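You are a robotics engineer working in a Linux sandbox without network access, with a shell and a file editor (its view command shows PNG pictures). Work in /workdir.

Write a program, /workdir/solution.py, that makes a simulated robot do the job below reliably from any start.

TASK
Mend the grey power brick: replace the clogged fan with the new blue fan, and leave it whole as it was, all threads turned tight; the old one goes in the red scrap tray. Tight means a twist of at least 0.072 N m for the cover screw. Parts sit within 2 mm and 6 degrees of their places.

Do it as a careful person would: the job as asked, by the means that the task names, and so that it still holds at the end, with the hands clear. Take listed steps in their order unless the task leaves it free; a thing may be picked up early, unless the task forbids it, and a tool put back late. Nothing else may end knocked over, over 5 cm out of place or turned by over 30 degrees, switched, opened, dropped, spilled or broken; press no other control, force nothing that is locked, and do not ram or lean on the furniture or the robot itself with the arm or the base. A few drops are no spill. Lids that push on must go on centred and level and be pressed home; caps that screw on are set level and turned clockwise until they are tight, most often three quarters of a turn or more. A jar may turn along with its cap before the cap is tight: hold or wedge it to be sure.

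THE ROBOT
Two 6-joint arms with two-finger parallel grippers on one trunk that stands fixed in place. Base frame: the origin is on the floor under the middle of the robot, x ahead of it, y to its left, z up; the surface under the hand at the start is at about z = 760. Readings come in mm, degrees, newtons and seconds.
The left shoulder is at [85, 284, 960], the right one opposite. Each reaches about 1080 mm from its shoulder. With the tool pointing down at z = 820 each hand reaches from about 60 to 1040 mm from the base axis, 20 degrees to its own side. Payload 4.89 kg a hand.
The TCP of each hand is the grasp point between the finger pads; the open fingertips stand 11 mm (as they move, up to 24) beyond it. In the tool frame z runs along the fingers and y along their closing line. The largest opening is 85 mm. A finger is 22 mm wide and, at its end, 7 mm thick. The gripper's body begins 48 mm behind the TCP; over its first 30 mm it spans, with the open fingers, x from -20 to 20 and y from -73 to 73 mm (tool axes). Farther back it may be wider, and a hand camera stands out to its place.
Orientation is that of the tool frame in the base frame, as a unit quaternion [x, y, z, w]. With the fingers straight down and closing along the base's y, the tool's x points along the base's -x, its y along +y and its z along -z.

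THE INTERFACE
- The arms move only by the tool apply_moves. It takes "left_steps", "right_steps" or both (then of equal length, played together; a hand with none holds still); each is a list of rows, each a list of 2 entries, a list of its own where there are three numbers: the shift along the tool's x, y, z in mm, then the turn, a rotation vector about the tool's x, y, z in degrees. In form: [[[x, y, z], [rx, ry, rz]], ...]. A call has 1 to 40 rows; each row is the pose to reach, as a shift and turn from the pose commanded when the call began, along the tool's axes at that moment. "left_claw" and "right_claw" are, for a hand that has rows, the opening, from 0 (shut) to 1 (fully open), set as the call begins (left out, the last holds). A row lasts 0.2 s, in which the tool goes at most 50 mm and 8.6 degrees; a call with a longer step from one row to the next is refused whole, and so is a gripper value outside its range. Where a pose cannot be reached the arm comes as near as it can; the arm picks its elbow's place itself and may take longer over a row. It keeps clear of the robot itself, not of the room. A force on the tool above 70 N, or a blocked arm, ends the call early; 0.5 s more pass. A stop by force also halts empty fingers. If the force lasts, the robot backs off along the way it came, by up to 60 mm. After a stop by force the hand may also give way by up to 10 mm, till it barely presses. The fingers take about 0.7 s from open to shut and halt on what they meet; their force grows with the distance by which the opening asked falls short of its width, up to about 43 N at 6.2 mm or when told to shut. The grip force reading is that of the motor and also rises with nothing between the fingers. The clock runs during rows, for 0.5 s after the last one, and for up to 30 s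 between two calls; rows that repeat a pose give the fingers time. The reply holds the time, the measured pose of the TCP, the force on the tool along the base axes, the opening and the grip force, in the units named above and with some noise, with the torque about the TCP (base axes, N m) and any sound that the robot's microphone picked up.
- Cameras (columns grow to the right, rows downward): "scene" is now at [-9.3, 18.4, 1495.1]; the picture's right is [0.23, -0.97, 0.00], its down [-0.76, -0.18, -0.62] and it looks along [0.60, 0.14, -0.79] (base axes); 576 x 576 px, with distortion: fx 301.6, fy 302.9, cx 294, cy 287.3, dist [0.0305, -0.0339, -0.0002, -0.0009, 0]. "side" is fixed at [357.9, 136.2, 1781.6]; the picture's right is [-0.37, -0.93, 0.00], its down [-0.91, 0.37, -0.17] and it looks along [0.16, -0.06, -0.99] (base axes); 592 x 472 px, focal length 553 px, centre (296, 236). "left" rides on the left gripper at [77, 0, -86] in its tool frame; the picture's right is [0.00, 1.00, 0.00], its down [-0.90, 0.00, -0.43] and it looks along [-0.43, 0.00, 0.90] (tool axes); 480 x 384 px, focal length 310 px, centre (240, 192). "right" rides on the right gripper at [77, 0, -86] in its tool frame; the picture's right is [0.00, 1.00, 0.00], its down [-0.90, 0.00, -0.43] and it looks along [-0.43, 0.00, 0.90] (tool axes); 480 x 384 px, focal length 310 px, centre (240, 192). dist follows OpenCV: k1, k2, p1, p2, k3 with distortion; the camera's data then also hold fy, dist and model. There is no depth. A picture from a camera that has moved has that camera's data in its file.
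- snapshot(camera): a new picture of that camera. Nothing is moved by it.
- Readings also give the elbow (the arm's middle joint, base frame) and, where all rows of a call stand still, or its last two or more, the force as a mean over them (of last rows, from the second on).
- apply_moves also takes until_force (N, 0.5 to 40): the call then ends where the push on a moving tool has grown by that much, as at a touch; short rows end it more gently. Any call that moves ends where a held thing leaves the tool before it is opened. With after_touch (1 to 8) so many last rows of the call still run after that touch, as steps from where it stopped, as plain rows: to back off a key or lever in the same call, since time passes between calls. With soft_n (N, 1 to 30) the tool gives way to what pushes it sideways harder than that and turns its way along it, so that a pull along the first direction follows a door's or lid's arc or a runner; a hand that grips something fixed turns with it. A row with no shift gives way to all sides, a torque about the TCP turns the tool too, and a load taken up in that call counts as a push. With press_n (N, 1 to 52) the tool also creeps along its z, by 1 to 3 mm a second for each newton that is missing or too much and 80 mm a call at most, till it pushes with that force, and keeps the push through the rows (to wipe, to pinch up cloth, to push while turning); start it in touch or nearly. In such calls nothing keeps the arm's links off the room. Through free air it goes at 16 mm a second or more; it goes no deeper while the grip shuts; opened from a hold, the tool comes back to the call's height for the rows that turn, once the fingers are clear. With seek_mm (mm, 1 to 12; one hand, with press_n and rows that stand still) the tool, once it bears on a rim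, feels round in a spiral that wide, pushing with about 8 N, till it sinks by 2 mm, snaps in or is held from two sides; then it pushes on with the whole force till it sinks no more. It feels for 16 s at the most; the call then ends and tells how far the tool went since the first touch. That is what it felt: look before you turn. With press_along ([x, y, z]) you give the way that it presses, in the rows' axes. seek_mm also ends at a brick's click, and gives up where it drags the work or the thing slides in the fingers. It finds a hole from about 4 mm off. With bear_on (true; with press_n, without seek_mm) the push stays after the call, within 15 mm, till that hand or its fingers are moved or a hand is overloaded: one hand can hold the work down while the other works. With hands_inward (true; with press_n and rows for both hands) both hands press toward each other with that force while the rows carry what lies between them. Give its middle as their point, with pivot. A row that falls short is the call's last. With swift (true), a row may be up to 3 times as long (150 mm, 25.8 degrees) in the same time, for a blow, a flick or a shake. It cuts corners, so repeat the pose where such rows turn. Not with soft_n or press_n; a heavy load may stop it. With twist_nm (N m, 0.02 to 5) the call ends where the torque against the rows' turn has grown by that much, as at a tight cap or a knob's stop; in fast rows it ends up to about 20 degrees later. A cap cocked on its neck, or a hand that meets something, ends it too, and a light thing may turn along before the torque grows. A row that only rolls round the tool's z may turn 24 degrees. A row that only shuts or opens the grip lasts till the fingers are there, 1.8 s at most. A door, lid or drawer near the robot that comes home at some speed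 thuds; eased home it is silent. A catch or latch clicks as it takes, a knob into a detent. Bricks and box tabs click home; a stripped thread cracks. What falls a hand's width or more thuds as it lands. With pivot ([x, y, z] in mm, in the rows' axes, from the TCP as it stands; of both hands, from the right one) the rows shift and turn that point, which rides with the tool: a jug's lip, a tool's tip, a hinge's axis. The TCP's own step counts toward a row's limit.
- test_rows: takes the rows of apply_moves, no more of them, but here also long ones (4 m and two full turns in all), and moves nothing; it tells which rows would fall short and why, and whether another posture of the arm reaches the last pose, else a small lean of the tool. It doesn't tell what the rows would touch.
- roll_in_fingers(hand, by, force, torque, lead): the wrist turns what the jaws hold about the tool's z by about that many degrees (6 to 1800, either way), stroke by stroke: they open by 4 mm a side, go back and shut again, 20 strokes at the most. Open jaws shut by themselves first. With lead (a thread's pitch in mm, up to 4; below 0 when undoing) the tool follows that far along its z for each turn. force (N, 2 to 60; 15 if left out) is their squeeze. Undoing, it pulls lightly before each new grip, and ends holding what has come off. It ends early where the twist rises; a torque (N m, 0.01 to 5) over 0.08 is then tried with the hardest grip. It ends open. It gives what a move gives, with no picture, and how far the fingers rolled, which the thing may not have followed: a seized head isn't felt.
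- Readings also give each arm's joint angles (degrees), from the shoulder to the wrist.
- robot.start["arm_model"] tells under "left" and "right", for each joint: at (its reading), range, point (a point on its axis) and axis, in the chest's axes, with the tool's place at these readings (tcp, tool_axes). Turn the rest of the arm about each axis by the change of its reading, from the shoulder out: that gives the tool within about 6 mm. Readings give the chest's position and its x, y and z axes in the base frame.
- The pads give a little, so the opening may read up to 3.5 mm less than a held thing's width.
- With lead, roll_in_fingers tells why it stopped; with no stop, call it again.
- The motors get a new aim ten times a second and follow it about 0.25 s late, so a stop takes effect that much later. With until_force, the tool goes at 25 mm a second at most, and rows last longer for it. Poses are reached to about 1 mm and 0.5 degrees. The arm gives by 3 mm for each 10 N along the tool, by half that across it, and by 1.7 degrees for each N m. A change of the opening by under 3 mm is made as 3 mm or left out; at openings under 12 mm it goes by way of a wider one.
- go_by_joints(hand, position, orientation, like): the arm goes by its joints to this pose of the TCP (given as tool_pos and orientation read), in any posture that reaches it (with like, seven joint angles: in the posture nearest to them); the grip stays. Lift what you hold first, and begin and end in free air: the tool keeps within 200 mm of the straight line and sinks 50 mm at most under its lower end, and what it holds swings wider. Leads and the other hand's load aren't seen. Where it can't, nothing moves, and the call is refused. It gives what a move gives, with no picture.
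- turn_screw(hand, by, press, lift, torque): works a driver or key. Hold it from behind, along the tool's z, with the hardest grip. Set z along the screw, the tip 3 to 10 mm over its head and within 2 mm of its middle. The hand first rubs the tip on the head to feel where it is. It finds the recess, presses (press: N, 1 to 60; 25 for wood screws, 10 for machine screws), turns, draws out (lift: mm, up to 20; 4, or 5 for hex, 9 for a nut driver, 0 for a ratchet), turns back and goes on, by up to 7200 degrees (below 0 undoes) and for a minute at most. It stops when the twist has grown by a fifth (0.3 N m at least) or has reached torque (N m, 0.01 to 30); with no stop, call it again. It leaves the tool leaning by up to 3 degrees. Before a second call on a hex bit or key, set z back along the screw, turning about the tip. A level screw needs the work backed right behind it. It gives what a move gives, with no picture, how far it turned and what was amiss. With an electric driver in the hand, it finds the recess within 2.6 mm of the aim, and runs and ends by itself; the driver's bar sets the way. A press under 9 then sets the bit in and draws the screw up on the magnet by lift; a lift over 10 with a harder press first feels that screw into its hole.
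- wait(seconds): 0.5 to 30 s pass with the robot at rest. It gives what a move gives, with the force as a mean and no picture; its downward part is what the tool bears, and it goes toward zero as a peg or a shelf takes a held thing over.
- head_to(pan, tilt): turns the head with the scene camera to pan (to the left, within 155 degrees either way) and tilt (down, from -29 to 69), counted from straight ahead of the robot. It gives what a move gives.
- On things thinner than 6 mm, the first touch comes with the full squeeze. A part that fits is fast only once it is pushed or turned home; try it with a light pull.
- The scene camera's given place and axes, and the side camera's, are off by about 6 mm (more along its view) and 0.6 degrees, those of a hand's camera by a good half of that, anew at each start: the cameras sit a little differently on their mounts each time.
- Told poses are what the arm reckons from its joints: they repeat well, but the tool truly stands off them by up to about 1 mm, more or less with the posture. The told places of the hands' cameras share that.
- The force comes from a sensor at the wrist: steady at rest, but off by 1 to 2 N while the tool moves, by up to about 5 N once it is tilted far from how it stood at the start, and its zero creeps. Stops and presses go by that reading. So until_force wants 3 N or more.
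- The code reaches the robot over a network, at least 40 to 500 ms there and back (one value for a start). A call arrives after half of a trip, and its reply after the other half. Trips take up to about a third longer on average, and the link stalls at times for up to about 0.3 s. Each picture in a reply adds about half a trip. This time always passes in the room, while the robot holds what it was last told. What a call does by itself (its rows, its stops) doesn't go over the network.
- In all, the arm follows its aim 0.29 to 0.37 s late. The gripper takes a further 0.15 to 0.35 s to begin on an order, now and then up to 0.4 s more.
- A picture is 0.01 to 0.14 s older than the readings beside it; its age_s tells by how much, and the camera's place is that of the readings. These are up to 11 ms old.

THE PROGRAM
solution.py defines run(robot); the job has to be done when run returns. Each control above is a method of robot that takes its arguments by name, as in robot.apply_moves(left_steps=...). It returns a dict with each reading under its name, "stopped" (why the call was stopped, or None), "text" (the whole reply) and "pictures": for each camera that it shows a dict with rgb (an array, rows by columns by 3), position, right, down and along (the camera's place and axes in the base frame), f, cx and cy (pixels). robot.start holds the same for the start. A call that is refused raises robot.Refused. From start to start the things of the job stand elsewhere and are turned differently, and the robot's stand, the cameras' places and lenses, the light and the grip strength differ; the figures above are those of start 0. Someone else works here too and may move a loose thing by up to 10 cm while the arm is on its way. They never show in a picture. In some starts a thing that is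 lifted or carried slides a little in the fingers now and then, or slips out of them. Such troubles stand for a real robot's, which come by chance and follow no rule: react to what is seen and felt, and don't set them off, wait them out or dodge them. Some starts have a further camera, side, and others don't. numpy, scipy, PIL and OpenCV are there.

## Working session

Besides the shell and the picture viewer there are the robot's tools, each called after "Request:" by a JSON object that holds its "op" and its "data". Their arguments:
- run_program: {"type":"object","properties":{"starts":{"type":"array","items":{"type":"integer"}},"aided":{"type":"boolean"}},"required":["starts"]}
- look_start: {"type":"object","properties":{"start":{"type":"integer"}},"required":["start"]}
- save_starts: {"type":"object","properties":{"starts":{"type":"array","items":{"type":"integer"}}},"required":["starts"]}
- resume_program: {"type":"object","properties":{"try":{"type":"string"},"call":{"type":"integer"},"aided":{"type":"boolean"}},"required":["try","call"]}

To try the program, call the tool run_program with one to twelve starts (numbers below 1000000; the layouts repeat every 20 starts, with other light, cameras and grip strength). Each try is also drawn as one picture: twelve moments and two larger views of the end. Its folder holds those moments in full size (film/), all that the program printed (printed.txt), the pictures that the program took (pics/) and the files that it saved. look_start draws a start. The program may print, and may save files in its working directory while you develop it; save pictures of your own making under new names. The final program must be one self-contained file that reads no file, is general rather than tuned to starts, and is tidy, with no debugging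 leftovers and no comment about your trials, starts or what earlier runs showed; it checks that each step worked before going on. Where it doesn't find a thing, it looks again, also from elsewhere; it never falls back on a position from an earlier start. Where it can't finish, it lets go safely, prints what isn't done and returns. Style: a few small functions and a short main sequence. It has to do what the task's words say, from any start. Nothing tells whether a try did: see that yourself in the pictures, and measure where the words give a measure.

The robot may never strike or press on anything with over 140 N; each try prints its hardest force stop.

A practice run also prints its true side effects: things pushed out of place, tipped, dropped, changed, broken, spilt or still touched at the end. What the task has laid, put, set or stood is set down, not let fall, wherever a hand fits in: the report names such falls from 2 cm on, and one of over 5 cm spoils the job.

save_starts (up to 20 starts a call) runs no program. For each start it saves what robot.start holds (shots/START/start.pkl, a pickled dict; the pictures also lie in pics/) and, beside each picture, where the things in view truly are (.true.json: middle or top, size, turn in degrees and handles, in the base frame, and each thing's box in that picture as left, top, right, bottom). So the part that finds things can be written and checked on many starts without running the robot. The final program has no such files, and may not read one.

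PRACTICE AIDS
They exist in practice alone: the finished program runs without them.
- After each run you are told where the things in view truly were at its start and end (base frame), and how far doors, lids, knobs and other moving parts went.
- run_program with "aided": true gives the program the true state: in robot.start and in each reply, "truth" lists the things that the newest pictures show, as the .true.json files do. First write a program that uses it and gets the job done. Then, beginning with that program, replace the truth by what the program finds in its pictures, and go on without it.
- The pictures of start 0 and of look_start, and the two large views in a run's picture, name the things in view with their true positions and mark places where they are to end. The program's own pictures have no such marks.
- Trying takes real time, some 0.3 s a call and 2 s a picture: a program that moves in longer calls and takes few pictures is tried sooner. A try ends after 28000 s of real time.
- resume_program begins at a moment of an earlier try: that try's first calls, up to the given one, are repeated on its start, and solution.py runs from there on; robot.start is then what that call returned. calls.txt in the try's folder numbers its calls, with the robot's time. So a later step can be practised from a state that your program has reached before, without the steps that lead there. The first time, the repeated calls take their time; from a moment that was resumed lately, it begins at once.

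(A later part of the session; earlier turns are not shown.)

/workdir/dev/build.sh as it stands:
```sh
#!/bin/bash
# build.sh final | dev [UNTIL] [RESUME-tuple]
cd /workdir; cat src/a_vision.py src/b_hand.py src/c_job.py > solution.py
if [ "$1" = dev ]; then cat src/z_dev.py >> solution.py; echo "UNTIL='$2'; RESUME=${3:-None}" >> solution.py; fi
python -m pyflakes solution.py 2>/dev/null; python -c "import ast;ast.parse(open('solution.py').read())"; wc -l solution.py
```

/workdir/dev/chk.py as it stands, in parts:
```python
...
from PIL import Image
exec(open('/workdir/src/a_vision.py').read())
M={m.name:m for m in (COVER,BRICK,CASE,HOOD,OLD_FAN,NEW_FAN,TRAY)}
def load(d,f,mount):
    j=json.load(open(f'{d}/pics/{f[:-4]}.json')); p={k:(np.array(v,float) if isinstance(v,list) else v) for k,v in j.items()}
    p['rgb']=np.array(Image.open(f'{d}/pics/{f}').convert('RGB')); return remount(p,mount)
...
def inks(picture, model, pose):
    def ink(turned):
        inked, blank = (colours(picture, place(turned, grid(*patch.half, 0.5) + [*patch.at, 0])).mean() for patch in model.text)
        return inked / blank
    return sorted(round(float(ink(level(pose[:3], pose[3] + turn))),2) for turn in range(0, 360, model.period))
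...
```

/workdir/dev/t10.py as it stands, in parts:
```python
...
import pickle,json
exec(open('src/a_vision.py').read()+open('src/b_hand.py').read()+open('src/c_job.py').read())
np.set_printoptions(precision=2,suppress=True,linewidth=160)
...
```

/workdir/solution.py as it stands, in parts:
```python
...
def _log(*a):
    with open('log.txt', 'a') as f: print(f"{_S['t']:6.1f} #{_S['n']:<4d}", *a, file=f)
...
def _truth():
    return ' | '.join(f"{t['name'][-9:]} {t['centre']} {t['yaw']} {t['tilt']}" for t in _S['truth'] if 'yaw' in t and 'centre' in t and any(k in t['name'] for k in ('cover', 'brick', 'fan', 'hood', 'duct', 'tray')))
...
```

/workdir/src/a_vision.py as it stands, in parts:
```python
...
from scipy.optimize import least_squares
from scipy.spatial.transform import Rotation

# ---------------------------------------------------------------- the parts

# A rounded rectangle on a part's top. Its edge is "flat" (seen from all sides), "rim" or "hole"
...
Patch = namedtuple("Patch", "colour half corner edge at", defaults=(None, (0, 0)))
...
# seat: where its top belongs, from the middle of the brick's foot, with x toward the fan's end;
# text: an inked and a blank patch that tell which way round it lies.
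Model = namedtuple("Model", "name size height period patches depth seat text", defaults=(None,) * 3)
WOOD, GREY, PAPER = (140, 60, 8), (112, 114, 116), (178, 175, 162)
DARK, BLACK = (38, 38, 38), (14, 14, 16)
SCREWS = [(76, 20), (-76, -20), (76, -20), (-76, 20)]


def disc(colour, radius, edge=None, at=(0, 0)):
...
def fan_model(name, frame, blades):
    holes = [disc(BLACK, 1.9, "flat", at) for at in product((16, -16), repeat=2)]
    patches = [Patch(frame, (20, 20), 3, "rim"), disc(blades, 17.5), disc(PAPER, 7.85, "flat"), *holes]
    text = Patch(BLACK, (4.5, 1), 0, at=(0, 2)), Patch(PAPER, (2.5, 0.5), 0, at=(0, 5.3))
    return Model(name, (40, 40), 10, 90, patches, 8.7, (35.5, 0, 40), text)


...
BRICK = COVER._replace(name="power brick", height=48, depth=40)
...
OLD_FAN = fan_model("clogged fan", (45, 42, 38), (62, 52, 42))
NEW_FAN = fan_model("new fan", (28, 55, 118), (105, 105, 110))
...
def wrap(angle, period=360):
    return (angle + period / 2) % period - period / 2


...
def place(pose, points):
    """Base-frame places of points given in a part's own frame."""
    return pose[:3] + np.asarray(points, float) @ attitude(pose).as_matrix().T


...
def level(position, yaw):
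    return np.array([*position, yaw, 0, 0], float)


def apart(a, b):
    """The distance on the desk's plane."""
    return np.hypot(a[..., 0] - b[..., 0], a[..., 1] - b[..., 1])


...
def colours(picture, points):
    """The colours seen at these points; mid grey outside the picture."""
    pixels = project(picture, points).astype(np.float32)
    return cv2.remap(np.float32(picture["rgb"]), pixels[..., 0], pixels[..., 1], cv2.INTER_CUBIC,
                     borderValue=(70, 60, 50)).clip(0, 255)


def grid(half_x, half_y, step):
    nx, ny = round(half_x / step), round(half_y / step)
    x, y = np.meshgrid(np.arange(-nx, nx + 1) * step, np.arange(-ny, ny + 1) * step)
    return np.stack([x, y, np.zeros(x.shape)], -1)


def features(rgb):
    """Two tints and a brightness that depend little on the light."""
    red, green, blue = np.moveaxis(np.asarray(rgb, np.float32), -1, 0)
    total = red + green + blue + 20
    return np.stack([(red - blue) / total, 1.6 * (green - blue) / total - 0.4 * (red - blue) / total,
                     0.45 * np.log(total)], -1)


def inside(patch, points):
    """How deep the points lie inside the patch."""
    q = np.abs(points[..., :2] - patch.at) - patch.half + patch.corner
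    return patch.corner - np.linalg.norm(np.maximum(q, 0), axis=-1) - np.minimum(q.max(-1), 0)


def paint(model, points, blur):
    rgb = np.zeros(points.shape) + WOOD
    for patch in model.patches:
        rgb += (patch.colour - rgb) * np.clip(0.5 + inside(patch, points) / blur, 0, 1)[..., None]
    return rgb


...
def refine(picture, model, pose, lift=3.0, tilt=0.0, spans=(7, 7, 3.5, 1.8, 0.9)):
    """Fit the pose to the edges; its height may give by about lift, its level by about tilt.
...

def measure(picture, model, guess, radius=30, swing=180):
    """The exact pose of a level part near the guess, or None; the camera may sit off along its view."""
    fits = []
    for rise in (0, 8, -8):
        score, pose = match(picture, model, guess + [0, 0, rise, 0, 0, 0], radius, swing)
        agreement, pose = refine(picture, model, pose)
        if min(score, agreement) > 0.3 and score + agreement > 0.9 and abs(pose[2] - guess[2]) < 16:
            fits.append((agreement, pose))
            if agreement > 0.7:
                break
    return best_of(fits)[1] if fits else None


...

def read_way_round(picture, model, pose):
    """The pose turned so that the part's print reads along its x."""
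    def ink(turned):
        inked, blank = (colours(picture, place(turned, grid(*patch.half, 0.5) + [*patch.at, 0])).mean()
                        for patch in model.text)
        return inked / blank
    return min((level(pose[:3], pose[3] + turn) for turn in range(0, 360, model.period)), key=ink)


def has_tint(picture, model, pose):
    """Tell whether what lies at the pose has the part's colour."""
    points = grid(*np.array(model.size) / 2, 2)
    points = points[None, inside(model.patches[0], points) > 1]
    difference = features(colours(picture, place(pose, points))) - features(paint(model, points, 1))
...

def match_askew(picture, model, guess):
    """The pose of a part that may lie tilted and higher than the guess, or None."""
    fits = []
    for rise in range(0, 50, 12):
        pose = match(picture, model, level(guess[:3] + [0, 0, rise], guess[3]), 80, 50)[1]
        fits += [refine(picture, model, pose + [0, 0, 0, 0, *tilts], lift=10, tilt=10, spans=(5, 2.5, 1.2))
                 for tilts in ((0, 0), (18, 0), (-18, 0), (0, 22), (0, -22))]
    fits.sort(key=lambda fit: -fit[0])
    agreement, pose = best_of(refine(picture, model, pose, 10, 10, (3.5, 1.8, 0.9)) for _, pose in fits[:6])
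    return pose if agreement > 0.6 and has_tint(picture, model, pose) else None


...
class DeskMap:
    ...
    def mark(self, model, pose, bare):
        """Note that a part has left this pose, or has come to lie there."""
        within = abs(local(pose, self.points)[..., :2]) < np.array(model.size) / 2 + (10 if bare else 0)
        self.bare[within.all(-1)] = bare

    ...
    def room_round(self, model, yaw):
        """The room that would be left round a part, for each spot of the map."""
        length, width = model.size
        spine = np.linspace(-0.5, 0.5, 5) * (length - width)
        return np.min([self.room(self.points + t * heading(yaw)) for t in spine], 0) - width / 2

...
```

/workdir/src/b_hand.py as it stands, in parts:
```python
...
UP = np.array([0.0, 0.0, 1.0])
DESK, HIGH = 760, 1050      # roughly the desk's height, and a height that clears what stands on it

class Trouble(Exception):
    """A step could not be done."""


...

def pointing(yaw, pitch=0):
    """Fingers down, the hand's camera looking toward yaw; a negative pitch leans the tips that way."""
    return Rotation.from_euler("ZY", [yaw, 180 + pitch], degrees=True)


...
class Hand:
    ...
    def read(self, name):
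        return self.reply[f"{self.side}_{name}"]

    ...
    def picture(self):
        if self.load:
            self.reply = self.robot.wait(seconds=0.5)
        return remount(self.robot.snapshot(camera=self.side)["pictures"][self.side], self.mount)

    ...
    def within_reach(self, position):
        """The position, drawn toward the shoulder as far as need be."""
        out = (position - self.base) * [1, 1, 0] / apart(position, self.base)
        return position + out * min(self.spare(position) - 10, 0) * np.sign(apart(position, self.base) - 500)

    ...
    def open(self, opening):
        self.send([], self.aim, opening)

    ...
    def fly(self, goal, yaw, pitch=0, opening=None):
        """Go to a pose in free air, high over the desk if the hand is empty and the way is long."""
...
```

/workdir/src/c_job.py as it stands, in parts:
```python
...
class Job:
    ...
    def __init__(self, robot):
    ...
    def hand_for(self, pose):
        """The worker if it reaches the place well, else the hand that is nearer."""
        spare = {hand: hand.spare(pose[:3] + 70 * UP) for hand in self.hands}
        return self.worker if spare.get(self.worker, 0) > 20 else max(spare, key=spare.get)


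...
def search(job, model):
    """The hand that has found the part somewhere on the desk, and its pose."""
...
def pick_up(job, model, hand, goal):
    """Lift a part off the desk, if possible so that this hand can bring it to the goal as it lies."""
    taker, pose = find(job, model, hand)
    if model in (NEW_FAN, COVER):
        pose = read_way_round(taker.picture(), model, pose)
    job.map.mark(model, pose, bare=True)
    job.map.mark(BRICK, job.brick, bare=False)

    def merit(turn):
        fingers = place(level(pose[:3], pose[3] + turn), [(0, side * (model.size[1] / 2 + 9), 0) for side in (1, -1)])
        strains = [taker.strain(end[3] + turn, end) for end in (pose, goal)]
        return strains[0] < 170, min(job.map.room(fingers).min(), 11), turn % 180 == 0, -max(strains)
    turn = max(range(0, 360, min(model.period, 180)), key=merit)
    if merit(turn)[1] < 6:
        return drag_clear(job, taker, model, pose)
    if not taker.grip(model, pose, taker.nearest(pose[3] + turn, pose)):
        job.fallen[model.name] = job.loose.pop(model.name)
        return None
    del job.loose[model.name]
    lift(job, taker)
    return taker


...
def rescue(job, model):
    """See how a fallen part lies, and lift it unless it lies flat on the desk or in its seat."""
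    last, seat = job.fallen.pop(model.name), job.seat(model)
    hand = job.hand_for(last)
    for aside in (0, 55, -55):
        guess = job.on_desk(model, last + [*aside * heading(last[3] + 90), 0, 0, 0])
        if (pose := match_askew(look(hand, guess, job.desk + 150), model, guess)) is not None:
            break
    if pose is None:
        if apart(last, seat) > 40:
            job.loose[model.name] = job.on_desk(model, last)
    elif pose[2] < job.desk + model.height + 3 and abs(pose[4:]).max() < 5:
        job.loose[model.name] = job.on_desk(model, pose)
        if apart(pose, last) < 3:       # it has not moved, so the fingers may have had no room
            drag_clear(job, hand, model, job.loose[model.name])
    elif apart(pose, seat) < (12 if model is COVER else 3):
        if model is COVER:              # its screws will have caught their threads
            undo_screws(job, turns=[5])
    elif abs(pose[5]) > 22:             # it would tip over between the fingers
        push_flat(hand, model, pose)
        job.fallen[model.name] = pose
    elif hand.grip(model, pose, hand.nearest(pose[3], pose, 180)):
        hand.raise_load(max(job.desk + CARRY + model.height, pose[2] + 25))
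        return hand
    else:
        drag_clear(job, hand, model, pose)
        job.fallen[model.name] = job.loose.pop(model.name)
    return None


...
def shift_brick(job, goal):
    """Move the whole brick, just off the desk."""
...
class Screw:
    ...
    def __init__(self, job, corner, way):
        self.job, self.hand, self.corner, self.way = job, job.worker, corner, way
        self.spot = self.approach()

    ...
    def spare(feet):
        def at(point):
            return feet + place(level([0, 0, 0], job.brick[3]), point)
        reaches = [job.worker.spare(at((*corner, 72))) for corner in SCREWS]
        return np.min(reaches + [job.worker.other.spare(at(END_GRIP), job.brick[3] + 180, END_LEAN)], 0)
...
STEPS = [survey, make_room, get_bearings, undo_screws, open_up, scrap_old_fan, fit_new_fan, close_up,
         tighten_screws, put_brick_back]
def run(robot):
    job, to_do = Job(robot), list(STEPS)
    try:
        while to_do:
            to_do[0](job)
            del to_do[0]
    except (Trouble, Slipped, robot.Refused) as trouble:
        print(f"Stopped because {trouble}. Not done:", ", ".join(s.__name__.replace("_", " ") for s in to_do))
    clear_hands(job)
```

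```bash
cd /workdir && cp -r src src_bak_0650 && python - <<'E'
import re
a=open('src/a_vision.py').read(); c=open('src/c_job.py').read()
def sub(s,x,y):
    assert s.count(x)==1,x; return s.replace(x,y)
a=sub(a,"Patch(PAPER, (2.5, 0.5), 0, at=(0, 5.3))","Patch(PAPER, (5, 5), 0)")
a=sub(a,"# text: an inked and a blank patch that tell which way round it lies.","# text: an inked and a paler patch that tell which way round it lies.")
old=a[a.index("def read_way_round"):a.index("def match_askew")]
a=a.replace(old,'''def read_way_round(picture, model, pose):
    """The pose turned so that the part's print reads along its x."""
    seen = refine(picture, model, pose, spans=(3.5, 1.8, 0.9))[1]

    def ink(turn):
        turned = level(seen[:3], seen[3] + turn)
        inked, paler = (colours(picture, place(turned, grid(*patch.half, 0.5) + [*patch.at, 0])).mean()
                        for patch in model.text)
        return inked / paler
    return level(pose[:3], pose[3] + min(range(0, 360, model.period), key=ink))


''')
a=sub(a,"def measure(picture",'''def is_blue(picture, pose, spot):
    """Tell whether a fan is blue at this spot of it and at the spot's mirror images."""
    spots = np.multiply([list(product((1, -1), (1, -1), (0,)))], (*spot, 0))
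    return features(colours(picture, place(pose, spots)))[..., 0].mean() < -0.15


def has_tint(picture, model, pose):
    """Tell whether what lies at the pose has the part's colour."""
    if model in (OLD_FAN, NEW_FAN):
        return is_blue(picture, pose, FAN_FRAME) == (model is NEW_FAN)
    points = grid(*np.array(model.size) / 2, 2)
    points = points[None, inside(model.patches[0], points) > 1]
    difference = features(colours(picture, place(pose, points))) - features(paint(model, points, 1))
    return np.linalg.norm(difference[..., :2].mean((0, 1))) < 0.3


def measure(picture''')
a=sub(a,"""        if min(score, agreement) > 0.3 and score + agreement > 0.9 and abs(pose[2] - guess[2]) < 16:
""","""        alike = min(score, agreement) > 0.3 and score + agreement > 0.9 and has_tint(picture, model, pose)
        if alike and abs(pose[2] - guess[2]) < 16:
""")
a=sub(a,"SCREWS = [(76, 20), (-76, -20), (76, -20), (-76, 20)]\n","SCREWS = [(76, 20), (-76, -20), (76, -20), (-76, 20)]\nFAN_FRAME, FAN_STRUT = (18, 12), (9, 9)     # spots on a fan; its struts show only from below\n")
c=sub(c,"""        pose = read_way_round(taker.picture(), model, pose)
""","""        picture = taker.picture()
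        pose = read_way_round(picture, model, pose)
        if model is NEW_FAN and is_blue(picture, pose, FAN_STRUT):
            raise Trouble("the new fan lies upside down")
""")
c=sub(c,"""    elif abs(pose[5]) > 22:             # it would tip over between the fingers
""","""    elif abs(pose[5]) > 22 and abs(abs(pose[5]) - abs(last[5])) > 2:    # steep, and not hooked on
""")
c=sub(c,"    except (Trouble, Slipped, robot.Refused) as trouble:\n","    except Exception as trouble:\n")
open('src/a_vision.py','w').write(a); open('src/c_job.py','w').write(c)
E
cat > dev/chk3.py <<'E'
src=open('/workdir/dev/chk.py').read().split('T={};I=[]')[0]; exec(src)
from multiprocessing import Pool
def blue(p,pose,spot):
    spots = np.multiply([list(product((1, -1), (1, -1), (0,)))], (*spot, 0))
    return round(float(features(colours(p, place(pose, spots)))[..., 0].mean()),2)
def one(d):
    cv2.setNumThreads(1); out=[]
    mounts=pickle.load(open(d+'/state_undo_screws.pkl','rb'))['_mounts']
    for l in open(d+'/log.txt'):
        if ' pic ' in l: pic=l.split()[-1]
        r=re.search(r' read_way_round \(([a-z ]+) \[.*-> \[(.*)\]',l)
        if r and r[1]!='power brick':
            side=pic.split('_')[1][:-4]; pose=np.array(r[2].split(),float); p=load(d,pic,mounts[side=='right']); m=M[r[1]]
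            q=read_way_round(p,m,pose); s=refine(p,m,pose,spans=(3.5,1.8,.9))[1]; k=inks(p,m,s)
            out.append((r[1],d[-13:],l.split()[0],round(float(wrap(q[3]-pose[3]))),round(k[1]-k[0],2),blue(p,s,FAN_FRAME),blue(p,pose,FAN_STRUT)))
    return out
with Pool() as P: R=sum(P.map(one,sorted(sum((glob.glob(f'/workdir/runs/{r}_*') for r in ('060','061','063','064','068')),[]))),[])
F=[r for r in R if r[0]=='new fan']; ok=[r for r in F if r[5]<-.15]
print('frame',sorted(r[5] for r in F)[-24:]); print('strut',sorted(r[6] for r in ok)[:10])
print('changed',[r for r in R if r[3] and (r[0]=='cover' or r[5]<-.15)]); print('margins',sorted(r[4] for r in ok)[:12], sorted(r[4] for r in R if r[0]=='cover')[:5])
E
python dev/chk3.py
```

```text
frame [-0.31, -0.31, -0.31, -0.3, -0.3, -0.28, -0.28, 0.04, 0.04, 0.04, 0.05, 0.05, 0.05, 0.05, 0.05, 0.05, 0.05, 0.14, 0.14, 0.14, 0.16, 0.17, 0.18, 0.18]
strut [-0.33, -0.29, -0.22, -0.19, -0.19, -0.18, -0.15, -0.1, -0.08, -0.08]
changed [('new fan', '/060_start113', '466.7', -180, 0.1, -0.32, 0.01), ('new fan', 'ns/064_start2', '592.4', -180, 0.03, -0.31, -0.15), ('new fan', 'ns/064_start2', '621.6', -180, 0.1, -0.33, -0.19), ('cover', 'ns/064_start9', '710.0', 180, 0.03, -0.02, -0.02), ('new fan', 'ns/068_start0', '429.9', -180, 0.0, -0.31, -0.33), ('new fan', 'ns/068_start0', '454.7', -180, 0.01, -0.3, -0.29)]
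margins [0.0, 0.01, 0.03, 0.03, 0.04, 0.04, 0.06, 0.06, 0.07, 0.07, 0.07, 0.08] [0.03, 0.11, 0.39, 0.4, 0.4]
```

```bash
cd /workdir && python - <<'E'
a=open('src/a_vision.py').read(); b=open('src/b_hand.py').read(); c=open('src/c_job.py').read()
def sub(s,x,y):
    assert s.count(x)==1,x; return s.replace(x,y)
c=sub(c,"""        picture = taker.picture()
        pose = read_way_round(picture, model, pose)
        if model is NEW_FAN and is_blue(picture, pose, FAN_STRUT):
            raise Trouble("the new fan lies upside down")
""","""        pose = read_way_round(taker.picture(), model, pose)
""")
a=sub(a,"""    seen = refine(picture, model, pose, spans=(3.5, 1.8, 0.9))[1]
""","""    seen = refine(picture, model, pose, spans=(3.5, 1.8, 0.9))[1]
    if model is NEW_FAN and is_blue(picture, seen, FAN_STRUT):
        raise Trouble("the new fan lies upside down")
""")
exc=b[b.index("class Trouble"):b.index("def pointing")]
b=b.replace(exc,"")
a=sub(a,"from scipy.spatial.transform import Rotation\n\n","from scipy.spatial.transform import Rotation\n\n\n"+exc)
a=sub(a,"[..., 0].mean() < -0.15","[..., 0].mean() < -0.17")
open('src/a_vision.py','w').write(a); open('src/b_hand.py','w').write(b); open('src/c_job.py','w').write(c)
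E
sed -i 's/q=read_way_round(p,m,pose); /q=pose; /; s/blue(p,pose,FAN_STRUT)/blue(p,s,FAN_STRUT)/' dev/chk3.py; python dev/chk3.py | head -2
cat > dev/exp13.py <<'E'
# scramble: the robot first sets the brick down elsewhere, then starts afresh
_survey = survey
def survey(job):
    _survey(job); rng = np.random.default_rng(int(abs(job.brick[0] * 100)))
    yaw = job.brick[3] + rng.choice([-1, 1]) * rng.uniform(25, 100)
    job.map.mark(BRICK, job.brick, bare=True); P = job.map.points
    hand = job.hand_for(job.brick)
    good = (job.map.room_round(BRICK, yaw) > 35) & (apart(P, job.brick) < 190) & (hand.spare(P + 90 * UP) > 20)
    if good.any():
        spot = P[good][rng.integers(good.sum())]; _log('SCRAMBLE', job.brick, spot, yaw)
        shift_brick(job, level(spot, yaw))
    start = dict(job.robot.start)
    for h in job.hands: h.fly(h.within_reach(np.array([*h.aim[:2], HIGH])), h.yaw)
    for h in sorted(job.hands, key=lambda h: h is not hand): h.fly(np.array(start[f'{h.side}_tool_pos']), 0, opening=85)
    start.update(job.robot.snapshot(camera='scene')); start.update({k: v for k, v in job.robot.wait(seconds=0.5).items() if k != 'pictures'})
    job.robot.start = start; job.__init__(job.robot); _log('SCRAMBLED', _truth())
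    _survey(job); _log('WORKER', job.worker.side, job.brick)
STEPS[0] = survey
E
dev/build.sh dev "" ; echo "EXP='/workdir/dev/exp13.py'" >> solution.py; sed -n 1,25p solution.py
```

```text
frame [-0.31, -0.31, -0.31, -0.3, -0.3, -0.28, -0.28, 0.04, 0.04, 0.04, 0.05, 0.05, 0.05, 0.05, 0.05, 0.05, 0.05, 0.14, 0.14, 0.14, 0.16, 0.17, 0.18, 0.18]
strut [-0.33, -0.29, -0.15, -0.08, -0.07, -0.07, -0.06, -0.06, -0.06, -0.06]
1281 solution.py
"""Replace the clogged fan of the grey power brick. Lengths are in mm, angles in degrees.

A part's pose is [x, y, z, yaw, pitch, roll] of the middle of its top face.
"""
from collections import namedtuple
from contextlib import suppress
from itertools import product

import cv2
import numpy as np
from scipy.optimize import least_squares
from scipy.spatial.transform import Rotation


class Trouble(Exception):
    """A step could not be done."""


class Slipped(Exception):
    """A part has left the fingers; the argument is where it was last."""


# ---------------------------------------------------------------- the parts

# A rounded rectangle on a part's top. Its edge is "flat" (seen from all sides), "rim" or "hole"
```

Request:
{"op": "run_program", "data": {"starts": [3000,3001,3005,3008,3010,3013,3018,3019], "aided": true}}

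```text
start 3000: the program ran to its end; ended at 991 s after 431 calls; force stops 0; side effects: none; picture: runs/069_start3000/film.png
truly, at the start (base frame, mm): grey power brick middle [759.0, 216.0, 777.0], turned -137.0 degrees; new blue fan middle [681.0, 106.0, 765.0], turned 23.0 degrees; brick cover middle [759.0, 216.0, 797.0], turned -137.0 degrees; cover screw middle [801.0, 282.0, 799.0], turned -137.0 degrees; cover screw middle [828.0, 253.0, 799.0], turned -137.0 degrees; cover screw middle [690.0, 178.0, 799.0], turned -137.0 degrees; cover screw middle [718.0, 149.0, 799.0], turned -137.0 degrees; scrap top [387.0, -52.0, 764.0], turned -138.0 degrees; laptop power button middle [726.0, -90.0, 769.0], slid to -0.0 (shut 0.0, open 2.0); red scrap tray middle [387.0, -52.0, 771.0], turned -138.0 degrees; cleaning cloth middle [553.0, -272.0, 761.0], its own corners [[540.0, -159.0, 761.0], [442.0, -281.0, 761.0], [563.0, -382.0, 761.0], [661.0, -259.0, 761.0]], 100% lying open; cross screwdriver middle [563.0, 175.0, 775.0], turned -149.0 degrees; laptop lid middle [878.0, -166.0, 881.0], turned to 108.1 degrees (shut 0.0, open 125.0); pen middle [647.0, -364.0, 765.0], turned -127.0 degrees; stapler arm middle [749.0, -383.0, 801.0], turned to -0.0 degrees (shut 0.0, open 9.0)
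truly, at the end (base frame, mm): grey power brick middle [753.0, 327.0, 777.0], turned -95.0 degrees; new blue fan middle [749.0, 292.0, 795.0], turned -95.0 degrees; brick cover middle [753.0, 327.0, 797.0], turned -95.0 degrees; cover screw middle [739.0, 404.0, 799.0], turned 107.0 degrees; cover screw middle [779.0, 401.0, 799.0], turned 107.0 degrees; cover screw middle [726.0, 252.0, 799.0], turned 90.0 degrees; cover screw middle [766.0, 249.0, 799.0], turned 89.0 degrees; clogged fan middle [385.0, -51.0, 769.0], turned 134.0 degrees; scrap top [387.0, -52.0, 764.0], turned -138.0 degrees; yellow cloth middle [1014.0, 523.0, 774.0], its own corners [[1071.0, 565.0, 761.0], [989.0, 553.0, 761.0], [920.0, 435.0, 761.0], [1122.0, 513.0, 761.0]], 26% lying open; parts dish middle [902.0, 173.0, 770.0], turned -135.0 degrees; cross screwdriver middle [563.0, 175.0, 775.0], turned -149.0 degrees; kitchen scale tare button middle [438.0, -756.0, 719.0], slid to -0.0 (shut 0.0, open 2.0)
truly, parts that move: laptop power button slides from 0 (shut) to 2 (open) mm: -0 at the start, -0 to -0 on the way, -0 at the end; laptop lid turns from 0 (shut) to 125 (open) degrees: 108.1 at the start, 108.1 to 108.1 on the way, 108.1 at the end; stapler arm turns from 0 (shut) to 9 (open) degrees: -0 at the start, -0 to -0 on the way, -0 at the end; kitchen scale tare button slides from 0 (shut) to 2 (open) mm: -0 at the start, -0 to -0 on the way, -0 at the end; blower rotor turns from 0 (shut) to 360 (open) degrees: -0 at the start, -0 to -0 on the way, -0 at the end
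done 987.6 real 1631

start 3001: the program ran to its end; ended at 1316 s after 560 calls; force stops 0; side effects: none; picture: runs/069_start3001/film.png
truly, at the start (base frame, mm): grey power brick middle [602.0, -94.0, 777.0], turned -134.0 degrees; new blue fan middle [758.0, 174.0, 765.0], turned -151.0 degrees; brick cover middle [602.0, -94.0, 797.0], turned -134.0 degrees; cover screw middle [640.0, -26.0, 799.0], turned -134.0 degrees; cover screw middle [668.0, -53.0, 799.0], turned -134.0 degrees; cover screw middle [535.0, -136.0, 799.0], turned -134.0 degrees; cover screw middle [564.0, -163.0, 799.0], turned -134.0 degrees; scrap top [452.0, -90.0, 764.0], turned -112.0 degrees; cleaning cloth middle [623.0, -343.0, 761.0], its own corners [[611.0, -229.0, 761.0], [513.0, -352.0, 761.0], [634.0, -452.0, 761.0], [732.0, -330.0, 761.0]], 100% lying open; pen middle [718.0, -435.0, 765.0], turned -127.0 degrees; cross screwdriver middle [574.0, 78.0, 775.0], turned -133.0 degrees; stapler arm middle [820.0, -454.0, 801.0], turned to -0.0 degrees (shut 0.0, open 9.0); stapler middle [820.0, -452.0, 776.0], turned -123.0 degrees; laptop lid middle [948.0, -237.0, 881.0], turned to 108.1 degrees (shut 0.0, open 125.0); laptop power button middle [796.0, -161.0, 769.0], slid to -0.0 (shut 0.0, open 2.0); red scrap tray middle [452.0, -90.0, 771.0], turned -112.0 degrees
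truly, at the end (base frame, mm): grey power brick middle [680.0, -12.0, 777.0], turned 135.0 degrees; new blue fan middle [655.0, 13.0, 795.0], turned 135.0 degrees; brick cover middle [680.0, -12.0, 797.0], turned 135.0 degrees; cover screw middle [748.0, -52.0, 799.0], turned 12.0 degrees; cover screw middle [719.0, -80.0, 799.0], turned -13.0 degrees; cover screw middle [612.0, 28.0, 799.0], turned -49.0 degrees; clogged fan middle [449.0, -91.0, 769.0], turned 158.0 degrees; scrap top [452.0, -90.0, 764.0], turned -112.0 degrees; laptop lid middle [960.0, -269.0, 881.0], turned to 108.5 degrees (shut 0.0, open 125.0); cross screwdriver middle [574.0, 78.0, 775.0], turned -133.0 degrees; laptop middle [933.0, -125.0, 768.0], turned -169.0 degrees; red scrap tray middle [452.0, -90.0, 771.0], turned -112.0 degrees; cleaning cloth middle [623.0, -343.0, 761.0], its own corners [[611.0, -229.0, 761.0], [513.0, -352.0, 761.0], [634.0, -452.0, 761.0], [732.0, -330.0, 761.0]], 100% lying open; parts dish middle [972.0, 103.0, 770.0], turned -135.0 degrees
truly, parts that move: stapler arm turns from 0 (shut) to 9 (open) degrees: -0 at the start, -0 to -0 on the way, -0 at the end; laptop lid turns from 0 (shut) to 125 (open) degrees: 108.1 at the start, 108.1 to 109.7 on the way, 108.5 at the end; laptop power button slides from 0 (shut) to 2 (open) mm: -0 at the start, -0 to -0 on the way, -0 at the end
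done 1312.3 real 2104

start 3005: the program ran to its end; ended at 798 s after 436 calls; force stops 0; side effects: none; picture: runs/069_start3005/film.png
truly, at the start (base frame, mm): grey power brick middle [689.0, 75.0, 777.0], turned -146.0 degrees; new blue fan middle [450.0, 20.0, 765.0], turned -134.0 degrees; brick cover middle [689.0, 75.0, 797.0], turned -146.0 degrees; cover screw middle [741.0, 134.0, 799.0], turned -146.0 degrees; cover screw middle [763.0, 101.0, 799.0], turned -146.0 degrees; cover screw middle [615.0, 49.0, 799.0], turned -146.0 degrees; cover screw middle [637.0, 16.0, 799.0], turned -146.0 degrees; scrap top [395.0, -113.0, 764.0], turned -110.0 degrees; cross screwdriver middle [576.0, 91.0, 775.0], turned -138.0 degrees; red scrap tray middle [395.0, -113.0, 771.0], turned -110.0 degrees; cleaning cloth middle [552.0, -343.0, 761.0], its own corners [[540.0, -229.0, 761.0], [442.0, -352.0, 761.0], [563.0, -453.0, 761.0], [661.0, -330.0, 761.0]], 100% lying open; laptop lid middle [878.0, -237.0, 881.0], turned to 108.1 degrees (shut 0.0, open 125.0); pen middle [647.0, -435.0, 765.0], turned -127.0 degrees; parts dish middle [902.0, 103.0, 770.0], turned -135.0 degrees
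truly, at the end (base frame, mm): grey power brick middle [718.0, 140.0, 777.0], turned 120.0 degrees; new blue fan middle [452.0, 17.0, 765.0], turned -135.0 degrees; brick cover middle [649.0, 0.0, 770.0], turned 91.0 degrees; air hood middle [549.0, -75.0, 765.0], turned 121.0 degrees; cover screw middle [670.0, -75.0, 773.0], turned -65.0 degrees; cover screw middle [630.0, -76.0, 773.0], turned -62.0 degrees; cover screw middle [666.0, 77.0, 773.0], turned -66.0 degrees; cover screw middle [626.0, 76.0, 773.0], turned -69.0 degrees; clogged fan middle [390.0, -110.0, 769.0], turned -18.0 degrees; scrap top [395.0, -113.0, 764.0], turned -110.0 degrees; red scrap tray middle [395.0, -113.0, 771.0], turned -110.0 degrees; cross screwdriver middle [574.0, 97.0, 775.0], turned -121.0 degrees; laptop power button middle [725.0, -161.0, 769.0], slid to -0.0 (shut 0.0, open 2.0)
truly, parts that move: laptop lid turns from 0 (shut) to 125 (open) degrees: 108.1 at the start, 108.1 to 108.1 on the way, 108.1 at the end; kitchen scale tare button slides from 0 (shut) to 2 (open) mm: -0 at the start, -0 to -0 on the way, -0 at the end; laptop power button slides from 0 (shut) to 2 (open) mm: -0 at the start, -0 to -0 on the way, -0 at the end; stapler arm turns from 0 (shut) to 9 (open) degrees: -0 at the start, -0 to -0 on the way, -0 at the end; blower rotor turns from 0 (shut) to 360 (open) degrees: -0 at the start, -0 to -0 on the way, -0 at the end
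FAILED in fit_new_fan 794.6 Trouble('the new fan could not be put in place')

start 3008: the program ran to its end; ended at 1093 s after 457 calls; force stops 0; side effects: none; picture: runs/069_start3008/film.png
truly, at the start (base frame, mm): grey power brick middle [697.0, 204.0, 777.0], turned -155.0 degrees; new blue fan middle [558.0, 110.0, 765.0], turned -110.0 degrees; brick cover middle [697.0, 204.0, 797.0], turned -155.0 degrees; cover screw middle [757.0, 254.0, 799.0], turned -155.0 degrees; cover screw middle [774.0, 218.0, 799.0], turned -155.0 degrees; cover screw middle [620.0, 189.0, 799.0], turned -155.0 degrees; cover screw middle [637.0, 153.0, 799.0], turned -155.0 degrees; scrap top [459.0, 33.0, 764.0], turned -36.0 degrees; red scrap tray middle [459.0, 33.0, 771.0], turned -36.0 degrees; laptop power button middle [761.0, -55.0, 769.0], slid to -0.0 (shut 0.0, open 2.0); cleaning cloth middle [588.0, -237.0, 761.0], its own corners [[576.0, -123.0, 761.0], [477.0, -246.0, 761.0], [598.0, -347.0, 761.0], [697.0, -224.0, 761.0]], 100% lying open; cross screwdriver middle [548.0, 196.0, 775.0], turned -132.0 degrees; laptop lid middle [913.0, -131.0, 881.0], turned to 108.1 degrees (shut 0.0, open 125.0); pen middle [682.0, -329.0, 765.0], turned -127.0 degrees; stapler arm middle [784.0, -348.0, 801.0], turned to -0.0 degrees (shut 0.0, open 9.0)
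truly, at the end (base frame, mm): grey power brick middle [789.0, 368.0, 777.0], turned -73.0 degrees; new blue fan middle [799.0, 335.0, 795.0], turned -73.0 degrees; brick cover middle [789.0, 368.0, 797.0], turned -73.0 degrees; cover screw middle [748.0, 435.0, 799.0], turned 131.0 degrees; cover screw middle [786.0, 447.0, 799.0], turned 135.0 degrees; cover screw middle [792.0, 290.0, 799.0], turned 140.0 degrees; cover screw middle [830.0, 301.0, 799.0], turned 130.0 degrees; clogged fan middle [459.0, 29.0, 769.0], turned 51.0 degrees; scrap top [459.0, 33.0, 764.0], turned -36.0 degrees; parts dish middle [937.0, 209.0, 770.0], turned -135.0 degrees; yellow cloth middle [1049.0, 558.0, 774.0], its own corners [[1107.0, 600.0, 761.0], [1024.0, 588.0, 761.0], [955.0, 470.0, 761.0], [1157.0, 548.0, 761.0]], 26% lying open; kitchen scale tare button middle [473.0, -721.0, 719.0], slid to -0.0 (shut 0.0, open 2.0); cross screwdriver middle [548.0, 196.0, 775.0], turned -132.0 degrees; base cover middle [1183.0, 276.0, 800.0], turned -139.0 degrees
truly, parts that move: laptop power button slides from 0 (shut) to 2 (open) mm: -0 at the start, -0 to -0 on the way, -0 at the end; laptop lid turns from 0 (shut) to 125 (open) degrees: 108.1 at the start, 108.1 to 108.1 on the way, 108.1 at the end; stapler arm turns from 0 (shut) to 9 (open) degrees: -0 at the start, -0 to -0 on the way, -0 at the end; kitchen scale tare button slides from 0 (shut) to 2 (open) mm: -0 at the start, -0 to -0 on the way, -0 at the end; blower rotor turns from 0 (shut) to 360 (open) degrees: -0 at the start, -0 to -0 on the way, -0 at the end
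done 1088.7 real 1776

start 3010: the program ran to its end; ended at 1056 s after 466 calls; force stops 0; side effects: laptop was pushed out of place; laptop lid was changed; picture: runs/069_start3010/film.png
truly, at the start (base frame, mm): grey power brick middle [669.0, 67.0, 777.0], turned -150.0 degrees; new blue fan middle [777.0, 273.0, 765.0], turned -29.0 degrees; brick cover middle [669.0, 67.0, 797.0], turned -150.0 degrees; cover screw middle [725.0, 123.0, 799.0], turned -150.0 degrees; cover screw middle [745.0, 88.0, 799.0], turned -150.0 degrees; cover screw middle [593.0, 47.0, 799.0], turned -150.0 degrees; cover screw middle [614.0, 12.0, 799.0], turned -150.0 degrees; scrap top [399.0, -59.0, 764.0], turned -104.0 degrees; cleaning cloth middle [588.0, -308.0, 761.0], its own corners [[576.0, -194.0, 761.0], [477.0, -317.0, 761.0], [598.0, -417.0, 761.0], [697.0, -294.0, 761.0]], 100% lying open; red scrap tray middle [399.0, -59.0, 771.0], turned -104.0 degrees; laptop power button middle [761.0, -126.0, 769.0], slid to -0.0 (shut 0.0, open 2.0); cross screwdriver middle [543.0, 88.0, 775.0], turned -139.0 degrees; pen middle [682.0, -400.0, 765.0], turned -127.0 degrees; laptop lid middle [913.0, -202.0, 881.0], turned to 108.1 degrees (shut 0.0, open 125.0); stapler arm middle [784.0, -418.0, 801.0], turned to -0.0 degrees (shut 0.0, open 9.0)
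truly, at the end (base frame, mm): grey power brick middle [636.0, -113.0, 777.0], turned 165.0 degrees; new blue fan middle [603.0, -104.0, 795.0], turned 166.0 degrees; brick cover middle [636.0, -113.0, 797.0], turned 165.0 degrees; cover screw middle [715.0, -113.0, 799.0], turned 13.0 degrees; cover screw middle [705.0, -151.0, 799.0], turned 80.0 degrees; cover screw middle [568.0, -74.0, 799.0], turned 9.0 degrees; cover screw middle [558.0, -113.0, 799.0], turned 10.0 degrees; clogged fan middle [399.0, -58.0, 769.0], turned 168.0 degrees; scrap top [399.0, -59.0, 764.0], turned -104.0 degrees; laptop lid middle [942.0, -138.0, 887.0], turned to 95.0 degrees (shut 0.0, open 125.0); laptop power button middle [792.0, -76.0, 769.0], slid to -0.0 (shut 0.0, open 2.0); cleaning cloth middle [588.0, -308.0, 761.0], its own corners [[576.0, -194.0, 761.0], [477.0, -317.0, 761.0], [598.0, -417.0, 761.0], [697.0, -294.0, 761.0]], 100% lying open; stapler arm middle [784.0, -418.0, 801.0], turned to -0.0 degrees (shut 0.0, open 9.0); pen middle [682.0, -400.0, 765.0], turned -127.0 degrees; laptop middle [956.0, -17.0, 768.0], turned 173.0 degrees; cross screwdriver middle [543.0, 88.0, 775.0], turned -139.0 degrees
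truly, parts that move: laptop power button slides from 0 (shut) to 2 (open) mm: -0 at the start, -0 to -0 on the way, -0 at the end; laptop lid turns from 0 (shut) to 125 (open) degrees: 108.1 at the start, 94.6 to 108.1 on the way, 95 at the end; stapler arm turns from 0 (shut) to 9 (open) degrees: -0 at the start, -0 to -0 on the way, -0 at the end; kitchen scale tare button slides from 0 (shut) to 2 (open) mm: -0 at the start, -0 to -0 on the way, -0 at the end; blower rotor turns from 0 (shut) to 360 (open) degrees: -0 at the start, -0 to -0 on the way, -0 at the end
done 1052.2 real 1790

start 3013: the program ran to its end; ended at 1105 s after 519 calls; force stops 0; side effects: none; picture: runs/069_start3013/film.png
truly, at the start (base frame, mm): grey power brick middle [850.0, 194.0, 777.0], turned -100.0 degrees; new blue fan middle [879.0, -49.0, 765.0], turned 88.0 degrees; brick cover middle [850.0, 194.0, 797.0], turned -100.0 degrees; cover screw middle [843.0, 272.0, 799.0], turned -100.0 degrees; cover screw middle [883.0, 265.0, 799.0], turned -100.0 degrees; scrap top [790.0, -270.0, 764.0], turned -96.0 degrees; yellow cloth middle [847.0, 587.0, 774.0], its own corners [[858.0, 657.0, 761.0], [808.0, 590.0, 761.0], [843.0, 458.0, 761.0], [931.0, 656.0, 761.0]], 26% lying open; red scrap tray middle [790.0, -270.0, 771.0], turned -96.0 degrees; cross screwdriver middle [783.0, -56.0, 775.0], turned -110.0 degrees
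truly, at the end (base frame, mm): grey power brick middle [911.0, 374.0, 777.0], turned -164.0 degrees; new blue fan middle [877.0, 364.0, 795.0], turned -164.0 degrees; brick cover middle [911.0, 374.0, 797.0], turned -164.0 degrees; cover screw middle [978.0, 414.0, 799.0], turned 67.0 degrees; cover screw middle [989.0, 376.0, 799.0], turned 13.0 degrees; cover screw middle [832.0, 372.0, 799.0], turned 52.0 degrees; cover screw middle [843.0, 334.0, 799.0], turned 51.0 degrees; clogged fan middle [791.0, -270.0, 769.0], turned 174.0 degrees; scrap top [790.0, -270.0, 764.0], turned -96.0 degrees; parts dish middle [1015.0, 260.0, 770.0], turned -90.0 degrees; base cover middle [1141.0, 482.0, 800.0], turned -94.0 degrees; yellow cloth middle [847.0, 587.0, 774.0], its own corners [[858.0, 657.0, 761.0], [808.0, 590.0, 761.0], [843.0, 458.0, 761.0], [931.0, 656.0, 761.0]], 26% lying open; power brick middle [1141.0, 476.0, 780.0], turned -94.0 degrees; laptop middle [1141.0, 111.0, 768.0], turned -138.0 degrees; large blower middle [1229.0, 457.0, 773.0], turned -93.0 degrees
truly, parts that move: laptop lid turns from 0 (shut) to 125 (open) degrees: 108.1 at the start, 108.1 to 108.1 on the way, 108.1 at the end; blower rotor turns from 0 (shut) to 360 (open) degrees: -0 at the start, -0 to -0 on the way, -0 at the end; fan tester switch turns from -9 (shut) to 9 (open) degrees: -9 at the start, -9 to -9 on the way, -9 at the end; laptop power button slides from 0 (shut) to 2 (open) mm: -0 at the start, -0 to -0 on the way, -0 at the end
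done 1101.8 real 1765

start 3018: the program ran to its end; ended at 988 s after 462 calls; force stops 0; side effects: none; picture: runs/069_start3018/film.png
truly, at the start (base frame, mm): grey power brick middle [796.0, 149.0, 777.0], turned -156.0 degrees; new blue fan middle [655.0, 54.0, 765.0], turned 150.0 degrees; brick cover middle [796.0, 149.0, 797.0], turned -156.0 degrees; cover screw middle [858.0, 198.0, 799.0], turned -156.0 degrees; cover screw middle [718.0, 137.0, 799.0], turned -156.0 degrees; cover screw middle [735.0, 100.0, 799.0], turned -156.0 degrees; scrap top [528.0, -102.0, 764.0], turned 146.0 degrees; red scrap tray middle [528.0, -102.0, 771.0], turned 146.0 degrees; cleaning cloth middle [623.0, -343.0, 761.0], its own corners [[611.0, -229.0, 761.0], [513.0, -352.0, 761.0], [634.0, -452.0, 761.0], [732.0, -330.0, 761.0]], 100% lying open; cross screwdriver middle [607.0, 113.0, 775.0], turned -134.0 degrees; laptop power button middle [796.0, -161.0, 769.0], slid to -0.0 (shut 0.0, open 2.0); laptop lid middle [948.0, -237.0, 881.0], turned to 108.1 degrees (shut 0.0, open 125.0); pen middle [718.0, -435.0, 765.0], turned -127.0 degrees
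truly, at the end (base frame, mm): grey power brick middle [790.0, 149.0, 777.0], turned 124.0 degrees; new blue fan middle [771.0, 178.0, 795.0], turned 124.0 degrees; brick cover middle [790.0, 149.0, 797.0], turned 124.0 degrees; cover screw middle [849.0, 97.0, 799.0], turned -39.0 degrees; cover screw middle [816.0, 74.0, 799.0], turned -66.0 degrees; cover screw middle [764.0, 223.0, 799.0], turned 145.0 degrees; cover screw middle [731.0, 201.0, 799.0], turned -22.0 degrees; clogged fan middle [526.0, -102.0, 769.0], turned -124.0 degrees; scrap top [528.0, -102.0, 764.0], turned 146.0 degrees; cross screwdriver middle [608.0, 113.0, 775.0], turned -132.0 degrees; parts dish middle [972.0, 103.0, 770.0], turned -135.0 degrees; red scrap tray middle [528.0, -102.0, 771.0], turned 146.0 degrees; laptop middle [956.0, -92.0, 768.0], turned 177.0 degrees; laptop lid middle [948.0, -237.0, 881.0], turned to 108.1 degrees (shut 0.0, open 125.0)
truly, parts that move: laptop power button slides from 0 (shut) to 2 (open) mm: -0 at the start, -0 to -0 on the way, -0 at the end; laptop lid turns from 0 (shut) to 125 (open) degrees: 108.1 at the start, 108.1 to 108.1 on the way, 108.1 at the end; blower rotor turns from 0 (shut) to 360 (open) degrees: -0 at the start, -0 to -0 on the way, -0 at the end; stapler arm turns from 0 (shut) to 9 (open) degrees: -0 at the start, -0 to -0 on the way, -0 at the end
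FAILED in put_brick_back 981.8 Trouble('the right arm is blocked')

start 3019: the program ran to its end; ended at 1006 s after 450 calls; force stops 0; side effects: none; picture: runs/069_start3019/film.png
truly, at the start (base frame, mm): grey power brick middle [361.0, 653.0, 777.0], turned -81.0 degrees; new blue fan middle [435.0, 496.0, 765.0], turned 174.0 degrees; brick cover middle [361.0, 653.0, 797.0], turned -81.0 degrees; cover screw middle [329.0, 724.0, 799.0], turned -81.0 degrees; cover screw middle [369.0, 731.0, 799.0], turned -81.0 degrees; scrap top [337.0, 194.0, 764.0], turned -59.0 degrees; cleaning cloth middle [633.0, 98.0, 761.0], its own corners [[544.0, 170.0, 761.0], [561.0, 13.0, 761.0], [718.0, 28.0, 761.0], [701.0, 184.0, 761.0]], 100% lying open; yellow cloth middle [397.0, 986.0, 774.0], its own corners [[409.0, 1057.0, 761.0], [358.0, 990.0, 761.0], [393.0, 858.0, 761.0], [481.0, 1055.0, 761.0]], 26% lying open; pen middle [765.0, 100.0, 765.0], turned -82.0 degrees; red scrap tray middle [337.0, 194.0, 771.0], turned -59.0 degrees; stapler arm middle [850.0, 158.0, 801.0], turned to -0.0 degrees (shut 0.0, open 9.0); stapler middle [850.0, 160.0, 776.0], turned -78.0 degrees
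truly, at the end (base frame, mm): grey power brick middle [362.0, 654.0, 777.0], turned -81.0 degrees; new blue fan middle [367.0, 619.0, 795.0], turned -81.0 degrees; brick cover middle [361.0, 653.0, 797.0], turned -81.0 degrees; cover screw middle [330.0, 725.0, 799.0], turned 123.0 degrees; cover screw middle [369.0, 732.0, 799.0], turned 121.0 degrees; cover screw middle [354.0, 575.0, 799.0], turned 120.0 degrees; cover screw middle [394.0, 582.0, 799.0], turned 114.0 degrees; clogged fan middle [335.0, 192.0, 769.0], turned -150.0 degrees; scrap top [337.0, 194.0, 764.0], turned -59.0 degrees; parts dish middle [565.0, 660.0, 770.0], turned -90.0 degrees; cross screwdriver middle [277.0, 411.0, 775.0], turned -88.0 degrees; yellow cloth middle [397.0, 986.0, 774.0], its own corners [[409.0, 1057.0, 761.0], [358.0, 990.0, 761.0], [393.0, 858.0, 761.0], [481.0, 1055.0, 761.0]], 26% lying open; laptop middle [691.0, 511.0, 768.0], turned -138.0 degrees
truly, parts that move: stapler arm turns from 0 (shut) to 9 (open) degrees: -0 at the start, -0 to -0 on the way, -0 at the end; laptop lid turns from 0 (shut) to 125 (open) degrees: 108.1 at the start, 108.1 to 108.1 on the way, 108.1 at the end; blower rotor turns from 0 (shut) to 360 (open) degrees: -0 at the start, -0 to -0 on the way, -0 at the end; laptop power button slides from 0 (shut) to 2 (open) mm: -0 at the start, -0 to -0 on the way, -0 at the end
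done 1002.5 real 1633
```

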